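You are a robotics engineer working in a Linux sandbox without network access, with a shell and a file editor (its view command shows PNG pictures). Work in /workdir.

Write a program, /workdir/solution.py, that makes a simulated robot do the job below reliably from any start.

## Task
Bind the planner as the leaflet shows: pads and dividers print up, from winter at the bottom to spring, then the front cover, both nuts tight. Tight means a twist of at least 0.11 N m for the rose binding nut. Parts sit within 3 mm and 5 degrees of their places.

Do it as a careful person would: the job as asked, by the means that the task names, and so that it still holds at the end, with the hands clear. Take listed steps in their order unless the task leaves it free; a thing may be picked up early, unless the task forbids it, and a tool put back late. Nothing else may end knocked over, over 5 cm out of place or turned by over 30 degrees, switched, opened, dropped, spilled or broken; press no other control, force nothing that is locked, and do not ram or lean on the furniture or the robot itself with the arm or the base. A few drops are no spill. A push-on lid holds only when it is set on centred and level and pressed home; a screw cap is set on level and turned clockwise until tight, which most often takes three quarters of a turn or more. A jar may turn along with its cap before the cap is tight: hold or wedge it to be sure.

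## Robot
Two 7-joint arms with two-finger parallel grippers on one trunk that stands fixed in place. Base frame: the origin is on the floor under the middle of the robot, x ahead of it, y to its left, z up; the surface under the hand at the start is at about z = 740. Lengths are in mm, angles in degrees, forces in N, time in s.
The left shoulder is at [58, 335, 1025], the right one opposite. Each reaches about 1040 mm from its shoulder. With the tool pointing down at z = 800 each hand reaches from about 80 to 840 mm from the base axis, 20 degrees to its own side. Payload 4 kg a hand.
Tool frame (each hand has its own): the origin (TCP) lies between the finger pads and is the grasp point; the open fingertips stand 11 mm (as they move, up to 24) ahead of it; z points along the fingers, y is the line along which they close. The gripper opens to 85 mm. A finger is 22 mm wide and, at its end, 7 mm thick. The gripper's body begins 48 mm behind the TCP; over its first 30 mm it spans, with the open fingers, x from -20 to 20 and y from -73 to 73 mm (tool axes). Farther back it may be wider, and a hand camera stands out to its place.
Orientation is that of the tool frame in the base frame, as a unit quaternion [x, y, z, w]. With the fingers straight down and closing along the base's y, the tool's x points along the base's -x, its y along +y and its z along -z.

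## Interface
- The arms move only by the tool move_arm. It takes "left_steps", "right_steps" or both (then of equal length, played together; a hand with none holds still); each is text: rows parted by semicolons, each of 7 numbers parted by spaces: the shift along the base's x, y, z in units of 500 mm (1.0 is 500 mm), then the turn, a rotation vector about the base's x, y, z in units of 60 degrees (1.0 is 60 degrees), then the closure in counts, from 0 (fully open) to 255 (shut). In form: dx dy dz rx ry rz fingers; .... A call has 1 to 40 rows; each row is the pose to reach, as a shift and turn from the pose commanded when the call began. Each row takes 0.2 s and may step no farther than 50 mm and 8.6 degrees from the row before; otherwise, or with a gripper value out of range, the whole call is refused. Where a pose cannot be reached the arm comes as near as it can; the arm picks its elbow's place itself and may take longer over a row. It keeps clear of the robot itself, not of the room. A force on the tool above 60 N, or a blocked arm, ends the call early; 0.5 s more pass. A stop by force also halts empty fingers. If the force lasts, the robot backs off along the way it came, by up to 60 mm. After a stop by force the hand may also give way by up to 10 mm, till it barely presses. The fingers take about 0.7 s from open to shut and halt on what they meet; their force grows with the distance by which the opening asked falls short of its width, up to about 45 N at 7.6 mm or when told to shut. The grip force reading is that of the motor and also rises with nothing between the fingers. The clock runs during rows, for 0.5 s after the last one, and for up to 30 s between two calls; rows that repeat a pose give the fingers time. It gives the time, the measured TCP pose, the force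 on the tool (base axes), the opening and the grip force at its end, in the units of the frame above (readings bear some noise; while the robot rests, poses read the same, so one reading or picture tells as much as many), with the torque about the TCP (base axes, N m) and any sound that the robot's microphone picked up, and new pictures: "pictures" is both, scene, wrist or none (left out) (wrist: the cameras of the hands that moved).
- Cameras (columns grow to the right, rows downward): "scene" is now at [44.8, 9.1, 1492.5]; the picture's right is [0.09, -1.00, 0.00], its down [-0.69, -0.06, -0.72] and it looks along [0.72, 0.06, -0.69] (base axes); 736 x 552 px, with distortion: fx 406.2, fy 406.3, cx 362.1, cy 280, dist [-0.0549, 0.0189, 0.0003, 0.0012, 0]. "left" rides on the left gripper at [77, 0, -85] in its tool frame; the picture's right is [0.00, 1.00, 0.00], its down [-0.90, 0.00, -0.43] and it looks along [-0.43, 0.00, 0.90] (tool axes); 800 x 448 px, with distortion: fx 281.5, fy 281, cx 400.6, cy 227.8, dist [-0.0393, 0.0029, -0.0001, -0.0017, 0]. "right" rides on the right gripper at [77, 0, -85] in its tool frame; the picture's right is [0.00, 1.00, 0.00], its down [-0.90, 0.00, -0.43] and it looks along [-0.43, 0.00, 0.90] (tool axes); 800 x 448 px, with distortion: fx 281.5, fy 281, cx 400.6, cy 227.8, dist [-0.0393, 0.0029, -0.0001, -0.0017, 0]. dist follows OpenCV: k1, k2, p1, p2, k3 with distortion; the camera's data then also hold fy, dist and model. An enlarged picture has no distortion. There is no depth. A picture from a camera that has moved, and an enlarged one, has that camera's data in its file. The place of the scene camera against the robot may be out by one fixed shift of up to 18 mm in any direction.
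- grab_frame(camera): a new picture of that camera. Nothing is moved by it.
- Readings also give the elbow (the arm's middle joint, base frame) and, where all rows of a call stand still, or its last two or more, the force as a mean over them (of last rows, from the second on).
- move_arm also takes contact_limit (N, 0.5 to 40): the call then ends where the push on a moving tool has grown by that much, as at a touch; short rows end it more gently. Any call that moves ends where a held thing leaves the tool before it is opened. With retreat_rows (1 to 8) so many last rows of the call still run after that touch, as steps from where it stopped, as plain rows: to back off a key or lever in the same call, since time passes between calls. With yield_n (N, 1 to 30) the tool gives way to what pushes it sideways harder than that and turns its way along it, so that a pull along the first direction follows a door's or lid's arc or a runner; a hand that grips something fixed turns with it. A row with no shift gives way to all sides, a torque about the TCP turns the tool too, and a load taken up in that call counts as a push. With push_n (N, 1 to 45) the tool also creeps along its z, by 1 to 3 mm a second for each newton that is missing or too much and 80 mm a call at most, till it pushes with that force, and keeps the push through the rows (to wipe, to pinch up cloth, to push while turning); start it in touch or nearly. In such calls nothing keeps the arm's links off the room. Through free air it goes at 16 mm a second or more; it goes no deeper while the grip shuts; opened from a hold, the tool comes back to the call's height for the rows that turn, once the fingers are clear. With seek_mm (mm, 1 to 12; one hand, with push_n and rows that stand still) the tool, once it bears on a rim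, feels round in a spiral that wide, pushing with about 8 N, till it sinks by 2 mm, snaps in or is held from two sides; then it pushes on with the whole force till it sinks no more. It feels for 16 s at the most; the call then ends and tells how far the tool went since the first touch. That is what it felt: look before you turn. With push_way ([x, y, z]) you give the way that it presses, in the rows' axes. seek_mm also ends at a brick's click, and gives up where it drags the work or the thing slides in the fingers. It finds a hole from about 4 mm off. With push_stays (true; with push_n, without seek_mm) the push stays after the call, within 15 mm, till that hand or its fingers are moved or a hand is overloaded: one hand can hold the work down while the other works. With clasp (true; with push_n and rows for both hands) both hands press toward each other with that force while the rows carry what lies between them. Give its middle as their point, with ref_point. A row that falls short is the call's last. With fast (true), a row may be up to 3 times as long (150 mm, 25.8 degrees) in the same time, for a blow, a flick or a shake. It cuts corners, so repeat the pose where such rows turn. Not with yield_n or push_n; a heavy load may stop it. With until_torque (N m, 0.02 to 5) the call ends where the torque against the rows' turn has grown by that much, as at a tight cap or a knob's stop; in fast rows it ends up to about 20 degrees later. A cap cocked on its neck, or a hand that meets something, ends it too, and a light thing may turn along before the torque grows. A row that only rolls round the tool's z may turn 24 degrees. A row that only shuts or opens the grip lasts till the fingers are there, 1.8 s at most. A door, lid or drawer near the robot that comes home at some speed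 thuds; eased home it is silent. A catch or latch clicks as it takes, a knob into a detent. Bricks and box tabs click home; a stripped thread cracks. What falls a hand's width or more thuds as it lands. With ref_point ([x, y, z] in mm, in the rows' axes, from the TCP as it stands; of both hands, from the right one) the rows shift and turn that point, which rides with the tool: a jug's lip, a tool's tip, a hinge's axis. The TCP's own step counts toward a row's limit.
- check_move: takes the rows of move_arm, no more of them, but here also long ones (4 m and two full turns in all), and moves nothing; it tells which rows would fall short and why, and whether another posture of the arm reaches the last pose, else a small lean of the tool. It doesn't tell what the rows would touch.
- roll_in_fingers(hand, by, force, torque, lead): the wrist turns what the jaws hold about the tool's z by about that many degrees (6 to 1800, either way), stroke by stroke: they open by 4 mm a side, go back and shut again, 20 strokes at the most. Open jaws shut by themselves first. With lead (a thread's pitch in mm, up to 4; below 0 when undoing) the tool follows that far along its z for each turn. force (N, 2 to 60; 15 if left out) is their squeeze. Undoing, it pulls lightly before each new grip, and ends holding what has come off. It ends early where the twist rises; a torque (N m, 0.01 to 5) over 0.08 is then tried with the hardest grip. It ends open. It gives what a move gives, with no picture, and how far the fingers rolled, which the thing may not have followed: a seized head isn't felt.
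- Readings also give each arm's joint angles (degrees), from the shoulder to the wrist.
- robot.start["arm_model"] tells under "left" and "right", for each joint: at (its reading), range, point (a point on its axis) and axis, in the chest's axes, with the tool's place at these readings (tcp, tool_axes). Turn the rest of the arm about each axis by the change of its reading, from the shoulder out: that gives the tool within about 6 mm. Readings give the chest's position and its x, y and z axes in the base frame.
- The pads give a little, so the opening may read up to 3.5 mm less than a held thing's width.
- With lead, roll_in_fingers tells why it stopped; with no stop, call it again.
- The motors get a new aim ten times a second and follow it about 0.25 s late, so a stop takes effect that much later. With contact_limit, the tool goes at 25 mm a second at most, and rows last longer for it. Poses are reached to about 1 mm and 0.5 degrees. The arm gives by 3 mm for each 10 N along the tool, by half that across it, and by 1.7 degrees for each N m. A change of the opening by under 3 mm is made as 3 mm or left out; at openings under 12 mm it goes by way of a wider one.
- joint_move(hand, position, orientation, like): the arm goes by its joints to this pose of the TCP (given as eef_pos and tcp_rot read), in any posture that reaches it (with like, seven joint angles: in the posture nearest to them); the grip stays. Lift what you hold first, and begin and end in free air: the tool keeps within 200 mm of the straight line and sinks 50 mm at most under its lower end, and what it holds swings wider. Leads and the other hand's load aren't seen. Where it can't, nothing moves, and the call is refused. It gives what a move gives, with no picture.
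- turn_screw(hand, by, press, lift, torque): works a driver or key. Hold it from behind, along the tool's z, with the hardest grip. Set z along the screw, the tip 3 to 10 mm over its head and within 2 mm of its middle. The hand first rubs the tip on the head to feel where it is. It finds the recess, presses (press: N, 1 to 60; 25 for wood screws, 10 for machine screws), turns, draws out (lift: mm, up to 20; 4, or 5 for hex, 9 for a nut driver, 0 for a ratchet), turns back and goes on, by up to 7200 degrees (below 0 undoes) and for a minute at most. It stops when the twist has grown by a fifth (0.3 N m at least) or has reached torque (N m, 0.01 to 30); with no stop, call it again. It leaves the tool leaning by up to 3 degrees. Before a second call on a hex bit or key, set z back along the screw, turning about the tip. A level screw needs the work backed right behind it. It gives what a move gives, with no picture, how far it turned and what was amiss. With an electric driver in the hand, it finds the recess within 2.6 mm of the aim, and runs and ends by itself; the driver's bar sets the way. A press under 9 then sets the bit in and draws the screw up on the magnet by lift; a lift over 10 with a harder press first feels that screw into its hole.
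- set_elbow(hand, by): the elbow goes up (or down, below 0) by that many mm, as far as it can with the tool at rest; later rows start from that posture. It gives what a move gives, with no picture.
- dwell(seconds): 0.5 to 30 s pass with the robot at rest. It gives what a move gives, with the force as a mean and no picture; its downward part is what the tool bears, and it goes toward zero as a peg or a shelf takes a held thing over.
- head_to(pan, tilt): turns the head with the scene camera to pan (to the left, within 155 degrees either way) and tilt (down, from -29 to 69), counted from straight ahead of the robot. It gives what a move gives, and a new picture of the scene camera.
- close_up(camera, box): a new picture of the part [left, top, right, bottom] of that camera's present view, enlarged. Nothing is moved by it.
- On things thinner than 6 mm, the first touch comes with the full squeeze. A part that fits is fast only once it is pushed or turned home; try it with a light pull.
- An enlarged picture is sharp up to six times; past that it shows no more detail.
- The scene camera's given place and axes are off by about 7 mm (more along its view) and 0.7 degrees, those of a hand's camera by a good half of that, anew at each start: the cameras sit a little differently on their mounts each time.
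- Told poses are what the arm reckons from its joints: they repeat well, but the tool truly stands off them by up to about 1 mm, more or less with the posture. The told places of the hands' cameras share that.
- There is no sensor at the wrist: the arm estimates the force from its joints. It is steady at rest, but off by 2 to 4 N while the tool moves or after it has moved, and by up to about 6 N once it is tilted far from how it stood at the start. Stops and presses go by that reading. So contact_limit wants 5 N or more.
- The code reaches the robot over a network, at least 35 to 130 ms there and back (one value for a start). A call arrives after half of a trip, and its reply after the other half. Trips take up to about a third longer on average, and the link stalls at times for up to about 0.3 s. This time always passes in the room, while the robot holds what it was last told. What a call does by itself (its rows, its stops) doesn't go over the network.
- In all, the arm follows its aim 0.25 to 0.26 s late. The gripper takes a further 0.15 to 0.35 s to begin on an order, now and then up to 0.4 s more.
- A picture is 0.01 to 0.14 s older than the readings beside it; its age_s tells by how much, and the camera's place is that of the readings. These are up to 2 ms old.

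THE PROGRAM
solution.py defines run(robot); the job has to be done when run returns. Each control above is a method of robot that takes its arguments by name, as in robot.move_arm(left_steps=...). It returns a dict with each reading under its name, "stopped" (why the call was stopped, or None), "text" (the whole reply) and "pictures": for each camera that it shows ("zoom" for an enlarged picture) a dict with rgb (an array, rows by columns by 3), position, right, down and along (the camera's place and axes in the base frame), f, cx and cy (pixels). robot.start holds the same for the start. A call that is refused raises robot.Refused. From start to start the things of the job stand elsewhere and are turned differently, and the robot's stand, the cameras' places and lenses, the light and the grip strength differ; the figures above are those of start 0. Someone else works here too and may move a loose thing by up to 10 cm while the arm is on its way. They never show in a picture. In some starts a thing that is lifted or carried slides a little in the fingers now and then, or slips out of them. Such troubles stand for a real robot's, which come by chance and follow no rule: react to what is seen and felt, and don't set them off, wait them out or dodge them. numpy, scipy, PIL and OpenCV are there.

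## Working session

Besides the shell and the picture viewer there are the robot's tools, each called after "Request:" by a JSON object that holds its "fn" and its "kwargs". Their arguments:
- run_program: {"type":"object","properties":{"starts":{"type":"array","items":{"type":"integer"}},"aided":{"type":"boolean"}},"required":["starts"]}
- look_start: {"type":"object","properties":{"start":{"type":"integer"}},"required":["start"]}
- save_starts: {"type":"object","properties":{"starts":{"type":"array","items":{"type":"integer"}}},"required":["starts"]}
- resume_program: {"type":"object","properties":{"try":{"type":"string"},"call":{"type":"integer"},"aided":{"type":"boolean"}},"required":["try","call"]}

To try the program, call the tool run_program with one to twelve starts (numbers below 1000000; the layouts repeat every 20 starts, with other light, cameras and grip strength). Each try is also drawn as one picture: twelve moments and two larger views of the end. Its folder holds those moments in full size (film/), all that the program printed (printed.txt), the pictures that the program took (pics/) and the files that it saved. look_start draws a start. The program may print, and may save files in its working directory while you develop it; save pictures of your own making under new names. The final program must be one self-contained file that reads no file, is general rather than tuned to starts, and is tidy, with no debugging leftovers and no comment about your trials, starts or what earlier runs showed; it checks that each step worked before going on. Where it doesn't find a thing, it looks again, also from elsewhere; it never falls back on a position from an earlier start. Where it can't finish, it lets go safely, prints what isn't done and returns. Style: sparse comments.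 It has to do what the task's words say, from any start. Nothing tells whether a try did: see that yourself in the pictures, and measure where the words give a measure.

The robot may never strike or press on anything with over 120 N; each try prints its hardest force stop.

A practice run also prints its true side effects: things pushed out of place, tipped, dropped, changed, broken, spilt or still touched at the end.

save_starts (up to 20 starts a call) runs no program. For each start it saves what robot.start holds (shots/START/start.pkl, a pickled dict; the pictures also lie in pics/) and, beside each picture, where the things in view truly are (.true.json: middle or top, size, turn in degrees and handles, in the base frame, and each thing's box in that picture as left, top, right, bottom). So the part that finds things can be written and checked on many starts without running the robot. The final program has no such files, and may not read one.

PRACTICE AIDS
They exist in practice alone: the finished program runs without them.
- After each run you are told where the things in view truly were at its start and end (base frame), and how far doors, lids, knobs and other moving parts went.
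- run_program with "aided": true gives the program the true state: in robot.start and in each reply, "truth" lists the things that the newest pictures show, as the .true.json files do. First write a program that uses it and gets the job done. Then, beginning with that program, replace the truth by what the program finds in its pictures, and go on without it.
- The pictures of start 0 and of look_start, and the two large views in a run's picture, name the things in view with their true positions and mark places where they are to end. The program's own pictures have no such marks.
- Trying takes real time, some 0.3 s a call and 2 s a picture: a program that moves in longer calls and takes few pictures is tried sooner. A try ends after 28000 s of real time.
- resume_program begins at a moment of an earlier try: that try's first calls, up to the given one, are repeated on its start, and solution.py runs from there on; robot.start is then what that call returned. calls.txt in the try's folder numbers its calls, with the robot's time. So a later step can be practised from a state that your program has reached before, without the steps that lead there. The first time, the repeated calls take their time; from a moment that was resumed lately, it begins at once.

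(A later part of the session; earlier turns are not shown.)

```bash
cd /workdir; wc -l dev/sol.py; sed -n 1,520p dev/sol.py
```

```text
1690 dev/sol.py
"""Binds the season planner: nine sheets onto the two posts, then both nuts."""
from collections import namedtuple
from contextlib import suppress
from itertools import permutations, product

import cv2
import numpy as np
from scipy.optimize import least_squares, linear_sum_assignment
from scipy.spatial.distance import cdist
from scipy.spatial.transform import Rotation

X, Y, Z = np.eye(3)

# Sizes in mm, heights in the base frame.
TABLE = 740.0
JIG_TOP, POST_TOP, SLOT_FLOOR = TABLE + 38, TABLE + 77, TABLE + 8
BACK_COVER = np.array([113.0, 158.0])
POST_AHEAD, POST_GAP, HOLE, TAB, SLOT_PITCH = 41.5, 80.0, 3.9, 14.0, 40.0
NUT_RADIUS, NUT_FACE, NUT_HEIGHT, THREAD_PITCH = 11.5, 10.52, 12.0, 1.0

Sheet = namedtuple("Sheet", "name colour length depth thick")
SEASONS = {"winter": "blue", "autumn": "orange", "summer": "yellow", "spring": "green"}
PADS = [Sheet(season + " pad", colour, 150, 105, 5) for season, colour in SEASONS.items()]
DIVIDERS = [Sheet(season + " divider", colour, 150, 105, 2) for season, colour in SEASONS.items()]
FRONT_COVER = Sheet("front cover", "pink", 158, 113, 3)
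ORDER = [sheet for pair in zip(PADS, DIVIDERS) for sheet in pair] + [FRONT_COVER]

# Colour: hue, its full and its last tolerance, least and full chroma.
COLOURS = {
    "orange": (24, 8, 16, 0.1, 0.45), "yellow": (56, 16, 26, 0.1, 0.4), "green": (130, 25, 55, 0.04, 0.2),
    "blue": (218, 15, 40, 0.12, 0.36), "pink": (338, 15, 35, 0.1, 0.35), "gold": (41, 10, 20, 0.15, 0.4),
    "rose": (17, 10, 20, 0.03, 0.14),
}
TABLE_TINT = np.array([0.83, 1.0, 1.2])

# The hand, in tool axes.
CAMERA = np.array([77.0, 0.0, -85.0])
WRIST, FINGERTIP, FINGER_HALF = 309.5, 23.7, 11.0
REACH = 710.0
SHUT, AJAR, LOOSE = 0.0, 26.0, 34.0
ELBOW_UP = [7, 45, 0, 70, 0, 70, -7]


class Retry(Exception):
    """A step did not work and may be tried again."""


class Stuck(Exception):
    """The job cannot be finished."""


# ---------------------------------------------------------------- geometry

def unit(v):
    return np.asarray(v, float) / np.linalg.norm(v)


def turn(axis, degrees):
    return Rotation.from_rotvec(unit(axis) * degrees, degrees=True).as_matrix()


def turn_between(start, end):
    return Rotation.from_matrix(end @ start.T).as_rotvec(degrees=True)


def heading(degrees):
    return turn(Z, degrees) @ X


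def bearing(v):
    return np.degrees(np.arctan2(v[1], v[0]))


def level(v):
    return v * (1, 1, 0)


def frame(z, y):
    return np.column_stack([np.cross(y, z), y, z])


def leaning(lean, yaw=0.0):
    """Tool pointing down, tipped forward by `lean`, with its camera on the far side."""
    return turn(Z, yaw) @ turn(Y, -lean) @ frame(-Z, -Y)


def twist(axes):
    """Bearing of the hand's camera once the tool is swung straight down."""
    return bearing(Rotation.align_vectors([-Z], [axes[:, 2]])[0].apply(axes[:, 0]))


def wrapped(degrees):
    return (degrees + 180) % 360 - 180


Box = namedtuple("Box", "centre axes half")


def block(centre, yaw, half_x, half_y, top):
    """A box that stands on the table."""
    return Box(np.r_[centre[:2], TABLE], turn(Z, yaw), np.array([half_x, half_y, top - TABLE]))


def distances(points, boxes):
    """How far each point is from the nearest box; below zero inside."""
    least = np.full(points.shape[:-1], np.inf)
    for box in boxes:
        gaps = np.abs((points - box.centre) @ box.axes) - box.half
        least = np.minimum(least, np.linalg.norm(np.maximum(gaps, 0), axis=-1) + np.minimum(gaps.max(-1), 0))
    return least


def clearance(points, boxes):
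    return distances(points, boxes).min()


def plane(origin, a, b, half_a, half_b, step):
    """Grid of points, rows along a and columns along b."""
    rows, cols = (np.arange(-round(h / step), round(h / step) + 1) * step for h in (half_a, half_b))
    return origin + rows[:, None, None] * a + cols[None, :, None] * b


def outline(sheet, grow=0.0, count=8):
    """Points round the sheet in its own frame (x along the long edges), and their outward normals."""
    half = np.array([sheet.length, sheet.depth, 0]) / 2
    steps = (np.arange(count) + 0.5) / count * 2 - 1
    spots = [(sign * side + share * along, sign * side)
             for side, along in ((X, Y), (Y, X)) for sign in (-1, 1) for share in steps]
    points, normals = np.array(spots).transpose(1, 0, 2)
    return points * (half + grow), normals


def ramp(values, low, high):
    return np.clip((values - low) / (high - low), 0, 1)


def peak(score):
    return np.unravel_index(np.argmax(score), score.shape)


def disc(radius, step, inner=-1.0):
    span = np.arange(-np.ceil(radius / step), np.ceil(radius / step) + 1) * step
    r = np.hypot(span[:, None], span)
    mask = ((r <= radius) & (r >= inner)).astype(np.float32)
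    return mask / mask.sum()


# ---------------------------------------------------------------- pictures

class Eye:
    """Corrections for one camera: its mount (shift and turn in camera axes) and its colour gains."""

    def __init__(self):
        self.mount, self.gain = np.zeros(6), np.ones(3, np.float32)

    def balance(self, view):
        grid = plane(np.array([700, 0, TABLE]), X, Y, 160, 450, 4)
        seen = view.sample(cv2.GaussianBlur(view.raw, (0, 0), 2), grid)[view.sees(grid)]
        seen = seen[(seen.min(1) > 0.12) & (seen.max(1) < 0.95)]
        tints = np.log(seen / seen[:, 1:2] / TABLE_TINT)[:, ::2]
        counts, reds, blues = np.histogram2d(*tints.T, 60, [[-0.6, 0.6]] * 2)
        row, col = peak(cv2.GaussianBlur(counts, (0, 0), 1.5))
        gain = np.exp(-np.array([reds[row] + 0.01, 0, blues[col] + 0.01]))
        self.gain = (gain / gain.mean()).astype(np.float32)


class View:
    """A picture with its camera."""

    def __init__(self, picture, eye):
        self.eye = eye
        self.raw = np.asarray(picture["rgb"], np.float32) / 255
        self.size = np.array(self.raw.shape[1::-1])
        self.told_at = np.array(picture["position"], float)
        axes = np.array([picture[key] for key in ("right", "down", "along")], float).T
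        self.told_axes = Rotation.from_matrix(axes).as_matrix()
        self.focal = np.array([picture["f"], picture.get("fy") or picture["f"]], float)
        self.centre = np.array([picture["cx"], picture["cy"]], float)
        self.dist = np.zeros(5) if picture.get("dist") is None else np.array(picture["dist"], float)

    @property
    def at(self):
        return self.told_at + self.told_axes @ self.eye.mount[:3]

    @property
    def axes(self):
        return self.told_axes @ Rotation.from_rotvec(self.eye.mount[3:], degrees=True).as_matrix()

    def rgb(self, blur=0.7):
        return cv2.GaussianBlur(self.raw * self.eye.gain, (0, 0), blur)

    def project(self, points):
        d = (np.asarray(points, float) - self.at) @ self.axes
        x, y = (np.clip(d[..., i] / np.maximum(d[..., 2], 1), -2, 2) for i in (0, 1))
        k1, k2, p1, p2, k3 = self.dist
        r = x * x + y * y
        g = 1 + r * (k1 + r * (k2 + r * k3))
        bent = [x * g + 2 * p1 * x * y + p2 * (r + 2 * x * x), y * g + p1 * (r + 2 * y * y) + 2 * p2 * x * y]
        return self.centre + self.focal * np.stack(bent, -1)

    def sees(self, points, margin=2):
        uv = self.project(points)
        return np.all((uv > margin) & (uv < self.size - 1 - margin), axis=-1)

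    def sample(self, image, points):
        """The image at a rows x columns array of points."""
        uv = self.project(points).astype(np.float32)
        return cv2.remap(image, uv[..., 0], uv[..., 1], cv2.INTER_LINEAR)

    def likeness(self, colour):
        hue, saturation, value = cv2.split(cv2.cvtColor(self.rgb(), cv2.COLOR_RGB2HSV))
        middle, near, far, least, full = COLOURS[colour]
        like = ramp(np.abs(wrapped(hue - middle)), far, near) * ramp(saturation * value, least, full)
        return like.astype(np.float32)

    def paleness(self):
        """How much lighter than the table round it each pixel is, unless it is strongly coloured."""
        rgb = self.rgb() + 1e-3
        table = ramp(np.abs(np.log(rgb / rgb[..., 1:2] / TABLE_TINT)).max(2), 0.15, 0.08) + 1e-3
        light, weight = (cv2.blur(layer, (241, 241)) for layer in (table * rgb[..., 1], table))
        return ramp(rgb[..., 1] * weight / light, 1.04, 1.18) * ramp(np.ptp(rgb, axis=2), 0.5, 0.35)

    def rescaled(self, points, factor):
        """The points moved along their lines of sight."""
        return self.at + (points - self.at) * factor


def find_jig(views):
    """Middle and yaw of the pink back cover, or None."""
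    grid = plane(np.array([720, 0, JIG_TOP]), X, Y, 300, 450, 2)
    best, found = 0.7, None
    for view in views:
        pink = (view.sample(view.likeness("pink"), grid) > 0.5).astype(np.uint8)
        pink = cv2.morphologyEx(pink, cv2.MORPH_OPEN, np.ones((5, 5), np.uint8))
        for outline in cv2.findContours(pink, cv2.RETR_EXTERNAL, cv2.CHAIN_APPROX_NONE)[0]:
            (col, row), size, angle = cv2.minAreaRect(outline)
            size = 2 * np.array(size) + 2
            fit = 4 * cv2.contourArea(outline) / size.prod() - np.abs(np.sort(size) / BACK_COVER - 1).sum()
            if fit > best:
                yaw = -angle + (90 if size[0] < size[1] else 0)
                best, found = fit, (grid[0, 0] + 2 * (row * X + col * Y), (yaw + 90) % 180 - 90)
    return found


def cover_rim(view, centre, yaw):
    """Points on the back cover's outline as the view sees it, and their outward normals."""
    spots = []
    for sign in (-1, 1):
        spots += [(sign * BACK_COVER[0] / 2, s, 0, sign, 0, 0) for s in np.linspace(-58, 58, 16)]
        spots += [(s, sign * BACK_COVER[1] / 2, 0, 0, sign, 0) for s in np.linspace(-36, 36, 12)]
    points, normals = np.array(spots).reshape(-1, 2, 3).transpose(1, 0, 2) @ turn(Z, yaw).T
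    facing = np.sum((view.at - centre - points) * normals, 1) > 0
    return centre + points - FRONT_COVER.thick * facing[:, None] * Z, normals


def mark_rim(view, centre, yaw, reach):
    """Where the picture shows that outline: which points, their pixels, and mm per pixel across it."""
    rgb = view.rgb(0.5)
    pink = np.minimum(rgb[..., 0], rgb[..., 2] + 0.1) - rgb[..., 1]
    points, normals = cover_rim(view, centre, yaw)
    offsets = np.linspace(-reach, reach, 81)
    rays = points[:, None] + offsets[None, :, None] * normals[:, None]
    profiles = view.sample(pink, rays)
    slopes = cv2.GaussianBlur(np.gradient(profiles, axis=1), (0, 1), 2.5)
    used = (profiles[:, :6].mean(1) > 0.08) & (profiles[:, -6:].mean(1) < 0.03) & view.sees(rays).all(1)
    points = (points + offsets[np.argmin(slopes, 1), None] * normals)[used]
    along = view.project(points + np.cross(Z, normals[used])) - view.project(points)
    return used, view.project(points), along[:, ::-1] * (1, -1) / np.sum(along ** 2, 1, keepdims=True)


def calibrate(views, eyes, centre, yaw):
    """Fits the jig's pose and the cameras' mounts to the back cover's outline; also gives the misfit."""
    prior = state = np.r_[centre, yaw, 0, np.zeros(6 * len(eyes))]
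    spread = np.r_[50, 50, 1, 20, 0.5, np.tile([3, 3, 5, 0.4, 0.4, 0.4], len(eyes))]

    def misfit(values, marks):
        for eye, mount in zip(eyes, values[5:].reshape(-1, 6)):
            eye.mount = mount.copy()
        parts = []
        for view, (used, pixels, across) in zip(views, marks):
            points, normals = cover_rim(view, values[:3], values[3])
            parts.append(np.sum((view.project((points + values[4] * normals)[used]) - pixels) * across, 1))
        return np.r_[np.concatenate(parts) / 2, (values - prior) / spread]

    for reach in (18, 6, 3):
        marks = [mark_rim(view, state[:3], state[3], reach) for view in views]
        state = least_squares(misfit, state, args=(marks,), loss="soft_l1", f_scale=0.3).x
        errors = 2 * np.abs(misfit(state, marks)[:-len(state)])
    enough = np.mean([used.mean() for used, _, _ in marks]) > 0.4
    return np.r_[state[:2], JIG_TOP], state[3], np.median(errors) if enough else np.inf


def edge_scores(views, likes, sheet, centre, yaw, reach, step):
    """How well the top edge of the sheet, standing at each place round `centre`, fits the views."""
    along, across = heading(yaw), heading(yaw + 90)
    origin = np.r_[centre[:2], SLOT_FLOOR + sheet.depth]
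    half, rim = round(sheet.length / 2 / step), round((sheet.length / 2 + 8) / step)
    grid = plane(origin, along, across, (round(reach[0] / step) + rim) * step, reach[1], step)
    rows = np.arange(rim, len(grid) - rim)
    gap = max(2.0, 1.5 * step)
    total = 0
    for view, like in zip(views, likes):
        side = np.clip((view.at - grid[0]) @ across / 3, -1, 1)
        inner = view.sample(like, grid - side[:, None] * across * max(0, sheet.thick - gap) / 2)
        low, high = (view.sample(like, grid + s * across * (sheet.thick + gap) / 2) for s in (-1, 1))
        sums = np.cumsum(inner - (low * (1 + side) + high * (1 - side)) / 2, 0)
        total = total + 2 * (sums[rows + half] - sums[rows - half]) - (sums[rows + rim] - sums[rows - rim])
    return (total / (2 * half * len(views))).astype(np.float32), grid[rows]


def find_slots(views, slots, centre, yaws, reach, step=2.0):
    """Best place for a row of slots, given as offset: sheets it may hold. Score, middle, yaw, single scores."""
    sheets = [sheet for sheet in ORDER if any(sheet in options for options in slots.values())]
    likes = {sheet: [view.likeness(sheet.colour) for view in views] for sheet in sheets}
    margin = round(max(map(abs, slots)) / step)
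    best = (-np.inf,)
    for yaw in yaws:
        maps = {}
        for sheet in sheets:
            score, places = edge_scores(views, likes[sheet], sheet, centre, yaw, (reach, reach + margin * step), step)
            maps[sheet] = (score + cv2.dilate(score, np.ones((1, 3), np.uint8))) / 2
        cols = np.arange(margin, places.shape[1] - margin)
        each = {(u, sheet): maps[sheet][:, cols + round(u / step)] for u in slots for sheet in slots[u]}
        total = np.mean([np.max([each[u, sheet] for sheet in slots[u]], 0) for u in slots], 0)
        row, col = peak(total)
        if total[row, col] > best[0]:
            best = total[row, col], places[row, cols[col]], yaw, {key: s[row, col] for key, s in each.items()}
    return best


def find_edge(view, sheet, centre, yaw):
    """One standing sheet near that place: score, middle of its top edge, yaw."""
    likes = [view.likeness(sheet.colour)]
    best = (-np.inf,)
    for trial in yaw + np.arange(-5, 5.1, 0.5):
        score, places = edge_scores([view], likes, sheet, centre, trial, (20, 14), 0.5)
        if score.max() > best[0]:
            best = score.max(), places[peak(score)], trial
    return best


def fit_rim(view, centre, a, b, radii):
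    """Circle where the plain colour at radii[0] ends on the way to radii[-1]: middle, radius, share found."""
    angles = np.linspace(0, 2 * np.pi, 48, endpoint=False)
    spokes = np.column_stack([np.cos(angles), np.sin(angles)])
    smooth = view.rgb(1.0)
    for _ in range(2):
        profiles = view.sample(smooth, centre + (spokes @ [a, b])[:, None] * radii[None, :, None])
        slope = np.linalg.norm(np.gradient(profiles, axis=1), axis=2)
        crest = (slope >= np.roll(slope, 1, 1)) & (slope >= np.roll(slope, -1, 1))
        crest &= slope > np.maximum(0.3 * slope.max(1, keepdims=True), 0.2 * np.median(slope.max(1)))
        found = radii[np.argmax(crest, 1)]
        fit = least_squares(lambda c, rim: np.linalg.norm(rim - c[:2], axis=1) - c[2], [0, 0, np.median(found)],
                            args=(spokes * found[:, None],), loss="cauchy", f_scale=0.15)
        centre = centre + fit.x[:2] @ [a, b]
    return centre, fit.x[2], np.mean(np.abs(fit.fun) < 0.3)


def find_holes(view, middle, a, b):
    """The two punched holes near `middle` in the plane of a and b, in the order of b, or None."""
    step = 0.5
    grid = plane(middle, a, b, 34, 76, step)
    flat = cv2.GaussianBlur(view.sample(view.rgb(), grid), (0, 0), 0.8)
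    slope = np.sqrt(sum(np.sum(np.gradient(flat, axis=k) ** 2, 2) for k in (0, 1)))
    slope = np.tanh(slope / (4 * np.median(slope) + 0.02)).astype(np.float32)
    score = cv2.filter2D(slope, -1, disc(HOLE + 0.5, step, HOLE - 0.5)) - cv2.filter2D(slope, -1, disc(8, step, 6))
    score *= view.sees(grid, 20)
    spots = np.argwhere((score == cv2.dilate(score, np.ones((9, 9), np.uint8))) & (score > 0.2))
    best, found = 0.35, None
    for one, two in permutations(spots, 2):
        rows, cols = step * (two - one)
        if cols > 2 * abs(rows) and abs(np.hypot(rows, cols) - POST_GAP) < 4:
            between = np.linspace(one, two, 60)[8:-8].round().astype(int)
            merit = min(score[tuple(one)], score[tuple(two)]) - slope[tuple(between.T)].mean()
            if merit > best:
                best, found = merit, (grid[tuple(one)], grid[tuple(two)])
    if found is None:
        return None
    holes = np.array([fit_rim(view, hole, a, b, np.linspace(6, 2, 41))[0] for hole in found])
    return view.rescaled(holes, POST_GAP / np.linalg.norm(holes[1] - holes[0]))


def find_tip(view, guess):
    """Middle of a post's gold tip near `guess`, or None."""
    step, below = 0.1, 2.0
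    grid = plane(guess - below * Z, X, Y, 9, 9, step)
    gold = view.sample(view.likeness("gold"), grid)
    ring = disc(4.2, step, 3.2)
    span = (np.arange(len(ring)) - len(ring) // 2) * step
    away = unit(level(guess - view.at))
    ring *= span[:, None] * away[0] + span * away[1] > -1.5
    score = cv2.filter2D(gold, -1, disc(2.9, step)) - cv2.filter2D(gold, -1, ring / ring.sum())
    return grid[peak(score)] + below * Z if score.max() > 0.5 else None


def sheet_rise(view, sheet, middle, a, b):
    """How far the sheet's face lies above the plane through its holes' `middle`, told by its width."""
    offsets = np.linspace(-8, 8, 65)
    width = sheet.length + 0.5
    for sign in (-1, 1):
        points = middle + np.linspace(-8, 3, 12)[:, None] * a + sign * sheet.length / 2 * b
        profile = view.sample(view.rgb(), points[:, None] + sign * offsets[None, :, None] * b).mean(0)
        unlike = np.linalg.norm(profile - profile[:8].mean(0), axis=1)
        width += offsets[np.argmax(unlike > max(0.06, 0.35 * unlike[:52].max()))]
    return (view.at[2] - middle[2]) * (1 - sheet.length / width)


def shows_print(view, middle, a, b):
    face = view.sample(view.rgb(), plane(middle - 38 * a, a, b, 20, 50, 1))
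    margin = np.median(view.sample(view.rgb(), plane(middle, a, b, 3, 25, 1)), (0, 1))
    return np.mean(np.linalg.norm(face - margin, axis=2) > 0.22) > 0.08


def find_table_edge(views, jig):
    """The x at which the table ends in front of the jig."""
    grid = plane(np.r_[jig[0] - 240, jig[1], TABLE], X, Y, 110, 160, 1)
    steps = [np.median(np.gradient(view.sample(view.rgb(), grid), axis=0), 1) for view in views]
    return grid[np.argmax(np.median(np.linalg.norm(steps, axis=2), 0)), 0, 0]


def find_stray(views, sheet, low, high, ignored, solid, strictness):
    """The sheet lying or leaning any way with its middle between `low` and `high`: score, middle, axes.

    Colour on the `ignored` boxes does not count, and the sheet cannot lie inside the `solid` ones.
    """
    maps = []
    for view in views:
        colour, rgb, pale = view.likeness(sheet.colour), view.rgb(), view.paleness()
        if sheet.colour != "blue":
            colour = colour ** 0.5
        elif sheet in PADS:
            colour = np.maximum(ramp(colour, 0.6, 1), pale * ramp(rgb[..., 2] - rgb[..., :2].max(2), -0.1, 0))
        else:
            colour = ramp(rgb[..., 2] / (rgb.min(2) + 0.03), 1.6, 2.1) * (rgb[..., 2] > 1.1 * rgb[..., :2].max(2))
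        for box in ignored:
            corners = box.centre + np.array(list(product((-1, 1), (-1, 1), (0, 1)))) * (box.half + 3) @ box.axes.T
            cv2.fillConvexPoly(colour, cv2.convexHull(view.project(corners).astype(np.int32)), 0)
        white = np.maximum(pale, ramp(rgb.min(2), 0.3, 0.5) * ramp(np.ptp(rgb, axis=2), 0.2, 0.12))
        face = np.maximum(colour, 0.8 * white * (sheet not in DIVIDERS))
        maps.append(np.dstack([colour, face, rgb[..., ::2]]).astype(np.float32))
    body = plane(np.zeros(3), X, Y, 48, 24, 24).reshape(-1, 3)

    def rate(middles, turns, blurred, width):
        inner, outer, axes = outline(sheet, -width)[0], outline(sheet, 1.3 * width)[0], turns.as_matrix()
        points = middles[:, None] + np.r_[inner, outer, body] @ axes.transpose(0, 2, 1)
        marks, weights = [], []
        for view, image in zip(views, blurred):
            rim, beyond, face = np.split(view.sample(image, points), [len(inner), 2 * len(inner)], 1)
            step = ramp(np.abs(rim - beyond)[..., 2:].sum(2), 0.03, 0.25)
            marks.append(np.mean(rim[..., 0] * (0.5 + step) - beyond[..., 0], 1) * face[..., 1].mean(1) ** strictness)
            sight = middles - view.at
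            facing = np.abs(np.sum(sight * axes[..., 2], 1)) / np.linalg.norm(sight, axis=1)
            weights.append(np.minimum(facing, 0.4) * view.sees(middles, 30))
        sunk = np.maximum(TABLE - 3 - points[:, :len(inner), 2], 0).mean(1)
        sunk += np.maximum(-3 - distances(points[:, -len(body):], solid), 0).mean(1)
        outside = np.any((middles < low) | (middles > high), 1)
        return np.sum(np.multiply(marks, weights), 0) / (np.sum(weights, 0) + 0.4) - sunk / 50 - outside

    rng = np.random.default_rng(0)
    shares = rng.random((30000, 6))
    angles = np.column_stack([180 * shares[:, 3], 90 * shares[:, 4] ** 2, 90 * (shares[:, 5] > 0.7)])
    angles[::2, 1] *= -1
    turns = Rotation.from_euler("ZXZ", angles, degrees=True)
    middles = low + (high - low) * shares[:, :3] ** (1, 1, 5)
    middles[:, 2] += np.abs(turns.as_matrix()[:, 2, :2]) @ (sheet.length / 2, sheet.depth / 2)
    for keep, width, rounds in ((500, 12, 30), (150, 6, 50), (40, 3, 100), (10, 2, 150)):
        blurred = [cv2.GaussianBlur(image, (0, 0), width / 3) for image in maps]
        scores = rate(middles, turns, blurred, width)
        best = np.argsort(-scores)[:keep]
        middles, turns, scores = middles[best], turns[best], scores[best]
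        for _ in range(rounds):
            steps = rng.normal(0, width, (keep, 6)) * rng.uniform(0.1, 1.2, (keep, 1))
            trials = middles + steps[:, :3], Rotation.from_rotvec(steps[:, 3:], degrees=True) * turns
            marks = rate(*trials, blurred, width)
            better = (marks > scores)[:, None]
            middles, scores = np.where(better, trials[0], middles), np.maximum(marks, scores)
            turns = Rotation.from_quat(np.where(better, trials[1].as_quat(), turns.as_quat()))
    best = np.argmax(scores)
    return scores[best], middles[best], turns[best].as_matrix()


def find_nuts(views, floor):
    """Nut-sized rose spots resting at that height, as (score, place), the best first."""
    step = 1.5
    grid = plane(np.array([700, 0, floor + 8]), X, Y, 240, 480, step)
    scores, seen = [], []
    for view in views:
        rose = view.sample(view.likeness("rose"), grid)
        score = cv2.filter2D(rose, -1, disc(10, step)) - 1.5 * cv2.filter2D(rose, -1, disc(23, step, 17))
        seen.append(view.sees(grid, 8))
        scores.append(np.maximum(score, 0) * seen[-1])
    score = cv2.GaussianBlur(np.sum(scores, 0) / np.maximum(np.sum(seen, 0), 1), (0, 0), 1)
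    spots = np.argwhere((score == cv2.dilate(score, np.ones((17, 17), np.uint8))) & (score > 0.4))
    return sorted(((score[tuple(s)], grid[tuple(s)] - 8 * Z) for s in spots), key=lambda spot: -spot[0])


def find_nut_face(view, guess, reach):
    """Middle of a nut's round upper face near `guess`, or None."""
    step = 0.25
    rim = round(13 / step)
    grid = plane(guess, X, Y, reach + 13, reach + 13, step)
    flat = cv2.GaussianBlur(view.sample(view.rgb(), grid), (0, 0), 1.3)
    slope = np.sqrt(sum(np.sum(np.gradient(flat, axis=k) ** 2, 2) for k in (0, 1)))
    slope = np.minimum(slope / 0.02, 1).astype(np.float32)
    rose = view.sample(view.likeness("rose"), grid)
    score = cv2.filter2D(slope, -1, disc(12, step, 10)) + cv2.filter2D(rose - slope, -1, disc(8.5, step, 4.5))
    score = score[rim:-rim, rim:-rim]
    centre, radius, share = fit_rim(view, grid[rim:-rim, rim:-rim][peak(score)], X, Y, np.linspace(7.5, 13, 111))
    if score.max() < 0.9 or share < 0.55 or not 9 < radius < 12.5:
        return None
    return view.rescaled(centre, NUT_FACE / radius)


def shows_bore(view, middle, a, b):
    """Whether the nut's face in the plane of a and b is the one with the threaded hole."""
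    grid = plane(middle, a, b, 8, 8, 0.25)
    light, r = view.sample(view.rgb(), grid).sum(2), np.linalg.norm(grid - middle, axis=2)
    return np.percentile(light[r < 3.5], 25) < 0.65 * np.median(light[(r > 5) & (r < 8)])
```

```bash
cd /workdir; sed -n 520,1080p dev/sol.py
```

```text
def find_nut_on_edge(view, guess):
    """Middle and axis of a nut that stands on its rim near `guess`, or None."""
    step = 0.25
    grid = plane(guess, X, Y, 26, 26, step)
    rgb = view.sample(view.rgb(), grid)
    warm = cv2.morphologyEx((rgb[..., 0] > 1.1 * rgb[..., 2]).astype(np.uint8), cv2.MORPH_CLOSE, np.ones((7, 7)))
    for outline in cv2.findContours(warm, cv2.RETR_EXTERNAL, cv2.CHAIN_APPROX_NONE)[0]:
        (col, row), size, angle = cv2.minAreaRect(outline)
        if 10 < min(size) * step < 18 and 19 < max(size) * step < 27:
            return grid[0, 0] + step * (row * X + col * Y), heading(-angle + (90 if size[0] < size[1] else 0))
    return None


# ---------------------------------------------------------------- arms

class Arm:
    """One arm with its hand and camera. Poses are (place, axes) of the tool in the base frame."""

    def __init__(self, robot, name):
        self.robot, self.name = robot, name
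        self.side = 1 if name == "left" else -1
        self.shoulder = np.array([58, 335 * self.side, 1025.0])
        self.home = np.array([590, 280 * self.side, 1010.0])
        self.reply, self.opening = robot.start, 85.0
        self.commanded = self.at, self.axes
        self.eye = Eye()
        self.lens = View(robot.start["pictures"][name], self.eye)
        self.lens_at = self.axes.T @ (self.lens.told_at - self.at)
        self.lens_axes = self.axes.T @ self.lens.told_axes

    def read(self, key):
        return np.array(self.reply[self.name + "_" + key], float)

    @property
    def at(self):
        return self.read("eef_pos")

    @property
    def axes(self):
        return Rotation.from_quat(self.read("tcp_rot")).as_matrix()

    @property
    def width(self):
        return float(self.read("gripper_width"))

    @property
    def loaded(self):
        return self.opening == SHUT and self.width > 1

    @property
    def parked(self):
        return np.linalg.norm(self.at - self.home) < 12

    def reaches(self, at, axes):
        return 330 < np.linalg.norm(at - WRIST * axes[:, 2] - self.shoulder) < REACH

    def drawn_in(self, at, axes, yaw):
        """The place, moved back against that bearing as far as the reach needs."""
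        places = [at - pull * heading(yaw) for pull in range(0, 150, 10)]
        return next((p for p in places if np.linalg.norm(p - WRIST * axes[:, 2] - self.shoulder) < REACH), places[-1])

    def overreach(self, y):
        """How far that y lies in the room that the other hand needs for waiting."""
        return max(0, -self.side * y - 110)

    def facing(self, point):
        return bearing(point - self.shoulder)

    def hanging(self, at, yaw, least=0):
        """Tool axes pointing down with the camera toward `yaw`, tipped outward as far as the reach needs."""
        for lean in range(least, 45, 2):
            axes = turn(heading(self.facing(at) + 90), -lean) @ leaning(0, yaw)
            if self.reaches(at, axes):
                break
        return axes

    def steps(self, rows, at, axes):
        text = []
        for place, turned, opening in rows:
            numbers = np.r_[(place - at) / 500, turn_between(axes, turned) / 60]
            text.append(" ".join("%.6f" % v for v in numbers) + " %d" % round(255 * (1 - opening / 85)))
        return {self.name + "_steps": ";".join(text)}

    def can_follow(self, poses):
        rows = self.path(poses, 150, 30)
        try:
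            return "fall short" not in self.robot.check_move(**self.steps(rows, self.at, self.axes))["text"]
        except self.robot.Refused:
            return False

    def play(self, rows, braced=False, **options):
        """Runs rows of (place, axes, opening); gives the reason for a stop, or None.

        A hand that is braced on something fixed stands off its commanded pose, so its rows count from that.
        """
        at, axes = self.commanded if braced else (self.at, self.axes)
        for first in range(0, len(rows), 40):
            part = rows[first:first + 40]
            self.reply = self.robot.move_arm(**self.steps(part, at, axes), **options)
            at, axes, self.opening = part[-1]
            if self.reply["stopped"]:
                at, axes = self.at, self.axes
                break
        self.commanded = at, axes
        return self.reply["stopped"]

    def path(self, poses, step, swing=8.3):
        at, axes, rows = self.at, self.axes, []
        for place, turned in poses:
            spin = turn_between(axes, turned)
            count = int(np.ceil(max(np.linalg.norm(place - at) / step, np.linalg.norm(spin) / swing, 1)))
            for share in np.arange(1, count + 1) / count:
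                between = Rotation.from_rotvec(spin * share, degrees=True).as_matrix() @ axes
                rows.append((at + (place - at) * share, between, self.opening))
            at, axes = place, turned
        return rows

    def go(self, *poses, step=40, settle=0):
        """Moves through the poses in free air."""
        for route in (poses, poses[-1:]):
            rows = self.path(route, step)
            stopped = self.play(rows + rows[-1:] * settle)
            if stopped:
                break
            if np.linalg.norm(self.at - poses[-1][0]) < 5:
                return
        if stopped or np.linalg.norm(self.at - poses[-1][0]) > 12:
            raise Retry("the %s hand did not arrive (%s)" % (self.name, stopped or "out of reach"))

    def steer(self, *poses):
        """Moves through the poses in short stages, and brings the elbow back whenever it swings outward."""
        for pose in poses:
            for at, axes, _ in self.path([pose], 75, 24):
                self.tuck_elbow()
                self.go((at, axes), step=27)

    def tuck_elbow(self):
        if self.side * (self.read("elbow") - self.shoulder)[1] > 15:
            self.raise_elbow()

    def shift(self, by, **options):
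        self.go((self.at + by, self.axes), **options)

    def feel(self, at, axes, limit=8, step=5):
        """Moves slowly toward a pose; tells whether something stopped the hand."""
        return bool(self.play(self.path([(at, axes)], step), contact_limit=limit))

    def grip(self, opening):
        self.play([(self.at, self.axes, opening)])

    def park(self):
        """Goes to the waiting place at its own side, with the elbow up."""
        axes = leaning(0)
        for attempt in range(2):
            try:
                self.reply = self.robot.joint_move(hand=self.name, position=self.home.tolist(), like=ELBOW_UP,
                                                   orientation=Rotation.from_matrix(axes).as_quat().tolist())
                break
            except self.robot.Refused:
                self.steer((self.home, axes))
        if not self.parked:
            raise Retry("the %s hand did not reach its waiting place" % self.name)

    def raise_elbow(self):
        with suppress(self.robot.Refused):
            self.reply = self.robot.set_elbow(hand=self.name, by=300)

    def aim(self, camera_at, axes):
        """Brings the camera to that place, with the fingers out of its way."""
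        self.opening = 85.0
        self.go((camera_at - axes @ CAMERA, axes), settle=2)

    def look(self):
        return View(self.robot.grab_frame(camera=self.name)["pictures"][self.name], self.eye)

    def zoom(self, point, half_width):
        lens = self.lens
        lens.told_at, lens.told_axes = self.at + self.axes @ self.lens_at, self.axes @ self.lens_axes
        half = half_width * lens.focal[0] / ((point - lens.at) @ lens.axes[:, 2]) * lens.size / lens.size[0]
        half = np.minimum(half, lens.size / 2)
        middle = np.clip(lens.project(point), half, lens.size - half)
        box = np.r_[np.maximum(middle - half, 0), np.minimum(middle + half, lens.size)]
        return View(self.robot.close_up(camera=self.name, box=box.tolist())["pictures"]["zoom"], self.eye)


def hand_points(opening):
    """Points on the outside of the hand and wrist, in tool axes."""
    inner = opening / 2
    layers = [(FINGERTIP, 11, inner, inner + 7), (14, 11, inner, inner + 13), (0, 11, inner, inner + 13),
              (-14, 14, inner, inner + 18), (-30, 20, 0, min(inner + 34, 70)), (-48, 20, 0, 68), (-78, 38, 0, 68)]
    layers += [(z, 45, 0, 45) for z in range(-110, -311, -40)]
    points = [(x, sign * y, z) for z, half, low, high in layers for x in np.linspace(-half, half, 5)
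              for y in np.linspace(low, high, 4) for sign in (-1, 1)]
    points += [(x, y, z) for x, z in ((-60, -75), (-60, -100), (60, -72), (92, -75)) for y in (-30, 0, 30)]
    return np.array(points)


def tabs_of(sheet):
    """The middle of the tab's outer edge in the sheet's own frame, if it has a tab."""
    return [np.array([55 - 36.7 * k, -sheet.depth / 2 - TAB, 0]) for k in range(4) if DIVIDERS[k] == sheet]


def sheet_box(sheet, middle, axes):
    return Box(middle, axes, np.array([sheet.length, sheet.depth, sheet.thick]) / 2)


def face_grip(sheet, way, side):
    """The grip on the middle of an edge that points along `way`, in the sheet's own frame."""
    return -way * (np.array([sheet.length, sheet.depth, 0]) / 2 + 3), frame(way, side * Z)


def holding(sheet_pose, tool_pose):
    """A sheet's hold: the middle of its holes and its axes in the tool frame."""
    (middle, axes), (at, tool) = sheet_pose, tool_pose
    return tool.T @ (middle + POST_AHEAD * axes[:, 1] - at), tool.T @ axes


def lies_flat(middle, axes):
    return middle[2] < TABLE + 3 and axes[2, 2] > 0.9999


def ready_to_thread(arm, sheet, hold):
    usual = holding((np.zeros(3), np.eye(3)), face_grip(sheet, Y, arm.side))
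    return np.linalg.norm(hold[0] - usual[0]) < 9 and np.linalg.norm(turn_between(hold[1], usual[1])) < 5


def nut_grip(foot, lean, yaw, back=2.5):
    """Pose that takes a nut by its rim: the fingers' near corners just clear its floor, `back` behind its axis."""
    axes = leaning(lean, yaw)
    corner = foot - back * heading(yaw) + (1.5 + max(0, -2 * FINGER_HALF * axes[2, 0])) * Z
    return corner + FINGER_HALF * axes[:, 0] - FINGERTIP * axes[:, 2], axes


class Rack:
    """A rack of standing sheets, served by the arm on its side."""

    def __init__(self, arm, sheets, centre, yaw):
        self.arm, self.centre, self.yaw = arm, centre, yaw
        self.slots = sheets
        self.half_length = SLOT_PITCH * len(sheets) / 2 + 8

    def place_of(self, sheet):
        return np.r_[self.centre[:2], SLOT_FLOOR + sheet.depth] + self.slots[sheet] * heading(self.yaw + 90)

    def sheet_axes(self):
        """The sheets stand holes down, with their print toward the jig."""
        return frame(-self.arm.side * heading(self.yaw + 90), -Z)

    def boxes(self):
        along, across, foot = heading(self.yaw), heading(self.yaw + 90), np.r_[self.centre[:2], 0]
        rails = [block(foot + s * 56 * along, self.yaw, 12, self.half_length, TABLE + 35) for s in (-1, 1)]
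        ends = [block(foot + s * (self.half_length - 8) * across, self.yaw, 68, 10, TABLE + 64) for s in (-1, 1)]
        return rails + ends

    def as_racked(self, axes):
        """A sheet's axes, flipped to be nearest to those it had in the rack."""
        return frame(*(axes[:, k] * np.copysign(1, axes[:, k] @ self.sheet_axes()[:, k]) for k in (2, 1)))

    def boxes_of(self, sheet):
        top = self.place_of(sheet)
        tabs = [top - sheet.depth / 2 * Z + self.sheet_axes() @ tab for tab in tabs_of(sheet)]
        return [block(top, self.yaw, sheet.length / 2, 4, top[2])] + [block(t, self.yaw, 17, 4, t[2]) for t in tabs]


Nut = namedtuple("Nut", "foot bore")
# The closing fingers turn the sheet by `swing` about `pivot`.
Grip = namedtuple("Grip", "arm at tool opening pivot swing")


# ---------------------------------------------------------------- the job

class Job:
    def __init__(self, robot):
        self.robot = robot
        self.arms = [Arm(robot, "left"), Arm(robot, "right")]
        self.jig, self.jig_yaw, self.edge = None, 0.0, None
        self.racks, self.tips, self.loose_nuts = [], {}, []
        self.lifted, self.bound, self.capped, self.tight = {}, [], {}, []
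        self.tab_pressed, self.strays, self.missed = False, {}, []
        self.rng = np.random.default_rng(0)

    @property
    def stack_top(self):
        return JIG_TOP + sum(sheet.thick for sheet in self.bound)

    @property
    def to_do(self):
        nuts = [arm.name + " nut" for arm in self.arms if arm not in self.tight]
        return [sheet.name for sheet in ORDER if sheet not in self.bound] + nuts

    def work(self):
        self.persist(self.survey)
        for count in range(3 * len(ORDER)):
            self.persist(self.bind, ORDER[len(self.bound)])
            if self.bound == ORDER:
                break
        else:
            raise Stuck("the sheets do not stay on the posts")
        # The second nut squeezes the stack and so eases the first, which is therefore tightened once more.
        self.persist(self.fit_nut, self.arms[0], tries=12)
        for arm in self.arms[::-1]:
            self.persist(self.fit_nut, arm, tries=12)
            self.tight.append(arm)

    def persist(self, step, *args, tries=6):
        for attempt in range(tries):
            try:
                return step(*args)
            except (Retry, self.robot.Refused) as trouble:
                reason = str(trouble)
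                print("Trying again:", reason)
                self.clear_hands()
        raise Stuck(reason)

    def other(self, arm):
        return self.arms[arm is self.arms[0]]

    def post(self, side):
        return self.jig + turn(Z, self.jig_yaw) @ (POST_AHEAD, side * POST_GAP / 2, POST_TOP - JIG_TOP)

    def front(self, height):
        """The place above the middle of the free table between its edge and the jig."""
        return np.r_[self.jig[0] - 157, self.jig[1], height]

    def jig_boxes(self):
        layers = (12, 114, TABLE + 10), (70, 93, JIG_TOP), (58, 80, self.stack_top)
        return [block(self.jig, self.jig_yaw, *layer) for layer in layers]

    def tab_box(self):
        return block(self.jig - 58 * heading(self.jig_yaw), self.jig_yaw, 9, 75, self.stack_top)

    def on_stack(self, middle):
        return np.all(np.abs((middle - self.jig) @ turn(Z, self.jig_yaw))[:2] < (58, 75))

    def obstacles(self):
        """The jig, its posts, the racks and the sheets that still stand in them."""
        boxes = self.jig_boxes()
        boxes += [block(self.post(side), 0, 11, 11, max(POST_TOP, self.stack_top + NUT_HEIGHT)) for side in (-1, 1)]
        for rack in self.racks:
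            boxes += sum((rack.boxes_of(sheet) for sheet in rack.slots if sheet not in self.lifted), rack.boxes())
        return boxes

    def clear_hands(self):
        """Sets down what the hands hold and parks them, the higher one first."""
        for arm in sorted(self.arms, key=lambda a: -a.at[2]):
            for step in (Arm.tuck_elbow, self.let_go, self.withdraw,
                         Arm.raise_elbow, self.let_go, self.withdraw, Arm.park):
                try:
                    step(arm)
                except (Retry, self.robot.Refused) as trouble:
                    print("While clearing the hands:", trouble)
                if arm.parked and not arm.loaded:
                    break
            else:
                raise Stuck("the %s hand does not come clear" % arm.name)

    def let_go(self, arm):
        if not arm.loaded:
            if arm.axes[2, 2] > -0.5:
                arm.shift(-40 * arm.axes[:, 2], step=10)
            return
        if arm.width < 8:
            spot = self.front(995)
            across = arm.facing(spot) + (90 if twist(arm.axes) > arm.facing(spot) else -90)
            arm.steer((np.r_[arm.at[:2], 995], arm.axes), (spot, arm.hanging(spot, across, 20)))
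        arm.feel(np.r_[arm.at[:2], TABLE + 20], arm.axes, limit=6)
        arm.grip(arm.width + 9)
        arm.shift(-45 * arm.axes[:, 2], step=10)

    def withdraw(self, arm):
        if arm.at[2] < 955:
            out = arm.facing(arm.at)
            x, y, _ = arm.at - 50 * heading(out) * (arm.at[0] > 680)
            above = arm.drawn_in(np.array([x, y + arm.side * arm.overreach(y), 960]), arm.axes, out)
            arm.go((arm.at + 25 * Z, arm.axes), (above, arm.axes))
        arm.park()

    # ------------------------------------------------------------ finding things

    def overview(self, arm, y, x=610):
        arm.aim(np.array([x, y, 1120.0]), leaning(28))
        return arm.look()

    def watch_posts(self, arm):
        arm.aim(np.r_[min(self.post(0)[0] - 5, 810), self.jig[1], 1045], leaning(28))

    def survey(self):
        """Finds the jig, calibrates the hand cameras on it, and reads the racks."""
        for arm in self.arms:
            arm.park()
        views = {arm: [self.overview(arm, 150 * arm.side)] for arm in self.arms}
        for arm in self.arms:
            arm.eye.mount = np.zeros(6)
            arm.eye.balance(views[arm][0])
        found = find_jig(sum(views.values(), []))
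        for arm in self.arms:
            found = found or find_jig([self.overview(arm, 300 * arm.side, 660)])
        if not found:
            raise Retry("the jig was not found")
        self.jig, self.jig_yaw = found
        for arm in self.arms:
            views[arm] += [self.overview(arm, self.jig[1] + arm.side * out, 630) for out in (260, 380)]
        outlines, close = [views[arm][0] for arm in self.arms], {}
        for arm in self.arms:
            for swing in (-45, 45):
                yaw = arm.facing(self.jig) + swing * arm.side
                arm.aim(self.jig - 104 * heading(yaw) + 245 * Z, leaning(35, yaw))
                outlines.append(arm.zoom(self.jig, 160))
            self.watch_posts(arm)
            outlines.append(arm.zoom(self.jig, 130))
            close[arm] = arm.zoom(self.post(0), 65)
            self.withdraw(arm)
        self.jig, self.jig_yaw, misfit = calibrate(outlines, [arm.eye for arm in self.arms], *found)
        if misfit > 0.8:
            raise Retry("the views of the jig disagree")
        for arm in self.arms:
            tips = [find_tip(close[arm], self.post(side)) for side in (-1, 1)]
            if any(tip is None for tip in tips) or abs(np.linalg.norm(tips[1] - tips[0]) - POST_GAP) > 2:
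                raise Retry("the posts were not found")
            self.tips[arm] = close[arm].rescaled(np.array(tips), POST_GAP / np.linalg.norm(tips[1] - tips[0]))
        self.edge = find_table_edge(sum(views.values(), []), self.jig)
        self.racks = self.read_racks(views, self.arms) or self.read_racks(views, self.arms[::-1])
        if not self.racks:
            raise Retry("the racks were not found")

    def read_racks(self, views, arms):
        racks = []
        for arm, sheets in zip(arms, (DIVIDERS + [FRONT_COVER], PADS)):
            offsets = (np.arange(len(sheets)) - (len(sheets) - 1) / 2) * SLOT_PITCH
            near = np.array([700, self.jig[1] + 280 * arm.side])
            _, centre, yaw, each = find_slots(views[arm], dict.fromkeys(offsets, sheets), near,
                                              np.arange(-51, 52, 3), 160)
            scores = np.array([[each[offset, sheet] for offset in offsets] for sheet in sheets])
            rows, cols = linear_sum_assignment(-scores)
            if scores[rows, cols].mean() < 0.18 or scores[rows, cols].min() < 0.04:
                return None
            racks.append(Rack(arm, dict(zip(sheets, offsets[cols])), centre, yaw))
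        return racks

    def refind_rack(self, rack):
        """Looks for a rack that is not where it was, by the sheets still in it."""
        arm = rack.arm
        self.withdraw(arm)
        views = [self.overview(arm, rack.centre[1] + arm.side * out, 630) for out in (-120, 0, 70)]
        slots = {offset: [sheet] for sheet, offset in rack.slots.items() if sheet not in self.bound}
        score, centre, yaw, _ = find_slots(views, slots, rack.centre, rack.yaw + np.arange(-36, 37, 3), 130)
        if score > 0.15:
            rack.centre, rack.yaw = centre, yaw

    # ------------------------------------------------------------ sheets

    def rack_of(self, sheet):
        return next(rack for rack in self.racks if sheet in rack.slots)

    def bind(self, sheet):
        rack = self.rack_of(sheet)
        if sheet in self.bound:
            return
        if sheet not in self.lifted or self.in_slot(rack, sheet):
            self.place_sheet(sheet, rack.arm, self.pick_sheet(rack, sheet))
        else:
            self.recover_sheet(sheet)

    def place_sheet(self, sheet, arm, hold):
        self.carry_sheet(sheet, arm, hold)
        self.thread_sheet(sheet, arm, hold)
        self.bound.append(sheet)
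        self.withdraw(self.other(arm))
        self.withdraw(arm)

    def in_slot(self, rack, sheet):
        arm, top = rack.arm, rack.place_of(sheet)
        arm.aim(np.r_[(top - 50 * heading(rack.yaw))[:2], 1100], leaning(28, rack.yaw))
        score, seen, _ = find_edge(arm.zoom(top, 190), sheet, top, rack.yaw)
        if score > 0.7 * self.lifted[sheet] and abs((seen - top) @ heading(rack.yaw + 90)) < 6:
            return True
        self.withdraw(arm)
        return False

    def edge_grip(self, arm, top, yaw):
        for lean in range(25):
            axes = leaning(lean, yaw)
            if arm.reaches(top + 50 * Z - 3 * axes[:, 2], axes):
                break
        return top - 3 * axes[:, 2], axes

    def pick_sheet(self, rack, sheet):
        """Lifts the sheet from its slot; gives its holes' middle and its axes in the tool frame."""
        arm = rack.arm
        top, yaw = rack.place_of(sheet), rack.yaw
        for attempt in range(6):
            at, axes = self.edge_grip(arm, top, yaw)
            arm.opening = 85.0
            arm.go((at + 48 * Z, axes), settle=2)
            score, seen, seen_yaw = find_edge(arm.look(), sheet, top, yaw)
            if score < 0.35:
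                self.refind_rack(rack)
                top, yaw = rack.place_of(sheet), rack.yaw
                continue
            steady = abs((seen - top) @ heading(yaw + 90)) < 4 and abs(seen_yaw - yaw) < 3
            top, yaw = seen, seen_yaw
            if steady:
                break
        else:
            self.lifted[sheet] = 0.7
            raise Retry("the %s was not found in its rack" % sheet.name)
        rack.yaw = yaw
        rack.centre = top - rack.slots[sheet] * heading(yaw + 90)
        at, axes = self.edge_grip(arm, top, yaw)
        arm.opening = AJAR
        arm.go((at + 48 * Z, axes), settle=3)
        if arm.feel(at, axes):
            raise Retry("the fingers met something above the %s" % sheet.name)
        score, seen, _ = find_edge(arm.look(), sheet, top, yaw)
        if score < 0.2 or abs((seen - top) @ heading(yaw + 90)) > 3:
            raise Retry("the %s is not between the fingers" % sheet.name)
        self.lifted[sheet] = score
        self.pinch(arm, sheet)
        hold = holding((top - sheet.depth / 2 * Z, rack.sheet_axes()), (arm.at, arm.axes))
        above = arm.drawn_in(arm.at + 138 * Z, arm.axes, yaw)
        arm.shift(36 * Z, step=12)
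        self.check_hold(arm, sheet.thick, sheet.name)
        arm.go((above, arm.axes), step=30)
        self.check_hold(arm, sheet.thick, sheet.name)
        return hold

    def pinch(self, arm, sheet):
        arm.grip(SHUT)
        if not self.holds(arm, sheet.thick):
            arm.grip(AJAR)
            raise Retry("the fingers did not close on the %s" % sheet.name)

    @staticmethod
    def holds(arm, size):
        return max(0.8, size - 3.5) < arm.width < size + 2

    def check_hold(self, arm, size, name):
        if arm.width < max(0.8, size - 3.5):
            raise Retry("the %s slipped from the fingers" % name)

    def tilt(self, sheet):
        """Axes of a sheet on its way down the posts: the near edge is high, to make room for a finger."""
        return turn(Z, self.jig_yaw) @ turn(Y, 9 if sheet.thick > 3 else 11) @ frame(Z, X)

    def sheet_pose(self, sheet, hold, holes):
        axes = self.tilt(sheet) @ hold[1].T
        return holes - axes @ hold[0], axes

    def carry_sheet(self, sheet, arm, hold):
        """Takes the sheet low over the free table, swings it level in the arm's own plane and up to the posts."""
        low = self.front(922)
        out, high = arm.facing(low), np.r_[low[:2], max(arm.at[2], low[2])]
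        start, across = twist(arm.axes), out + 90 * arm.side
        stations = (high, start, 0), (low, start, 6), (low, (start + across) / 2, 12), (low, across, 14)
        arm.go(*((at, arm.hanging(at, yaw, lean)) for at, yaw, lean in stations), step=30)
        self.check_hold(arm, sheet.thick, sheet.name)
        poses = []
        for pitch, reach in ((27, 640), (54, 670), (80, 700)):
            at = low + max(0, reach - np.linalg.norm(level(low - arm.shoulder))) * heading(out)
            poses.append((at, turn(heading(out + 90), -pitch) @ leaning(0, across)))
```

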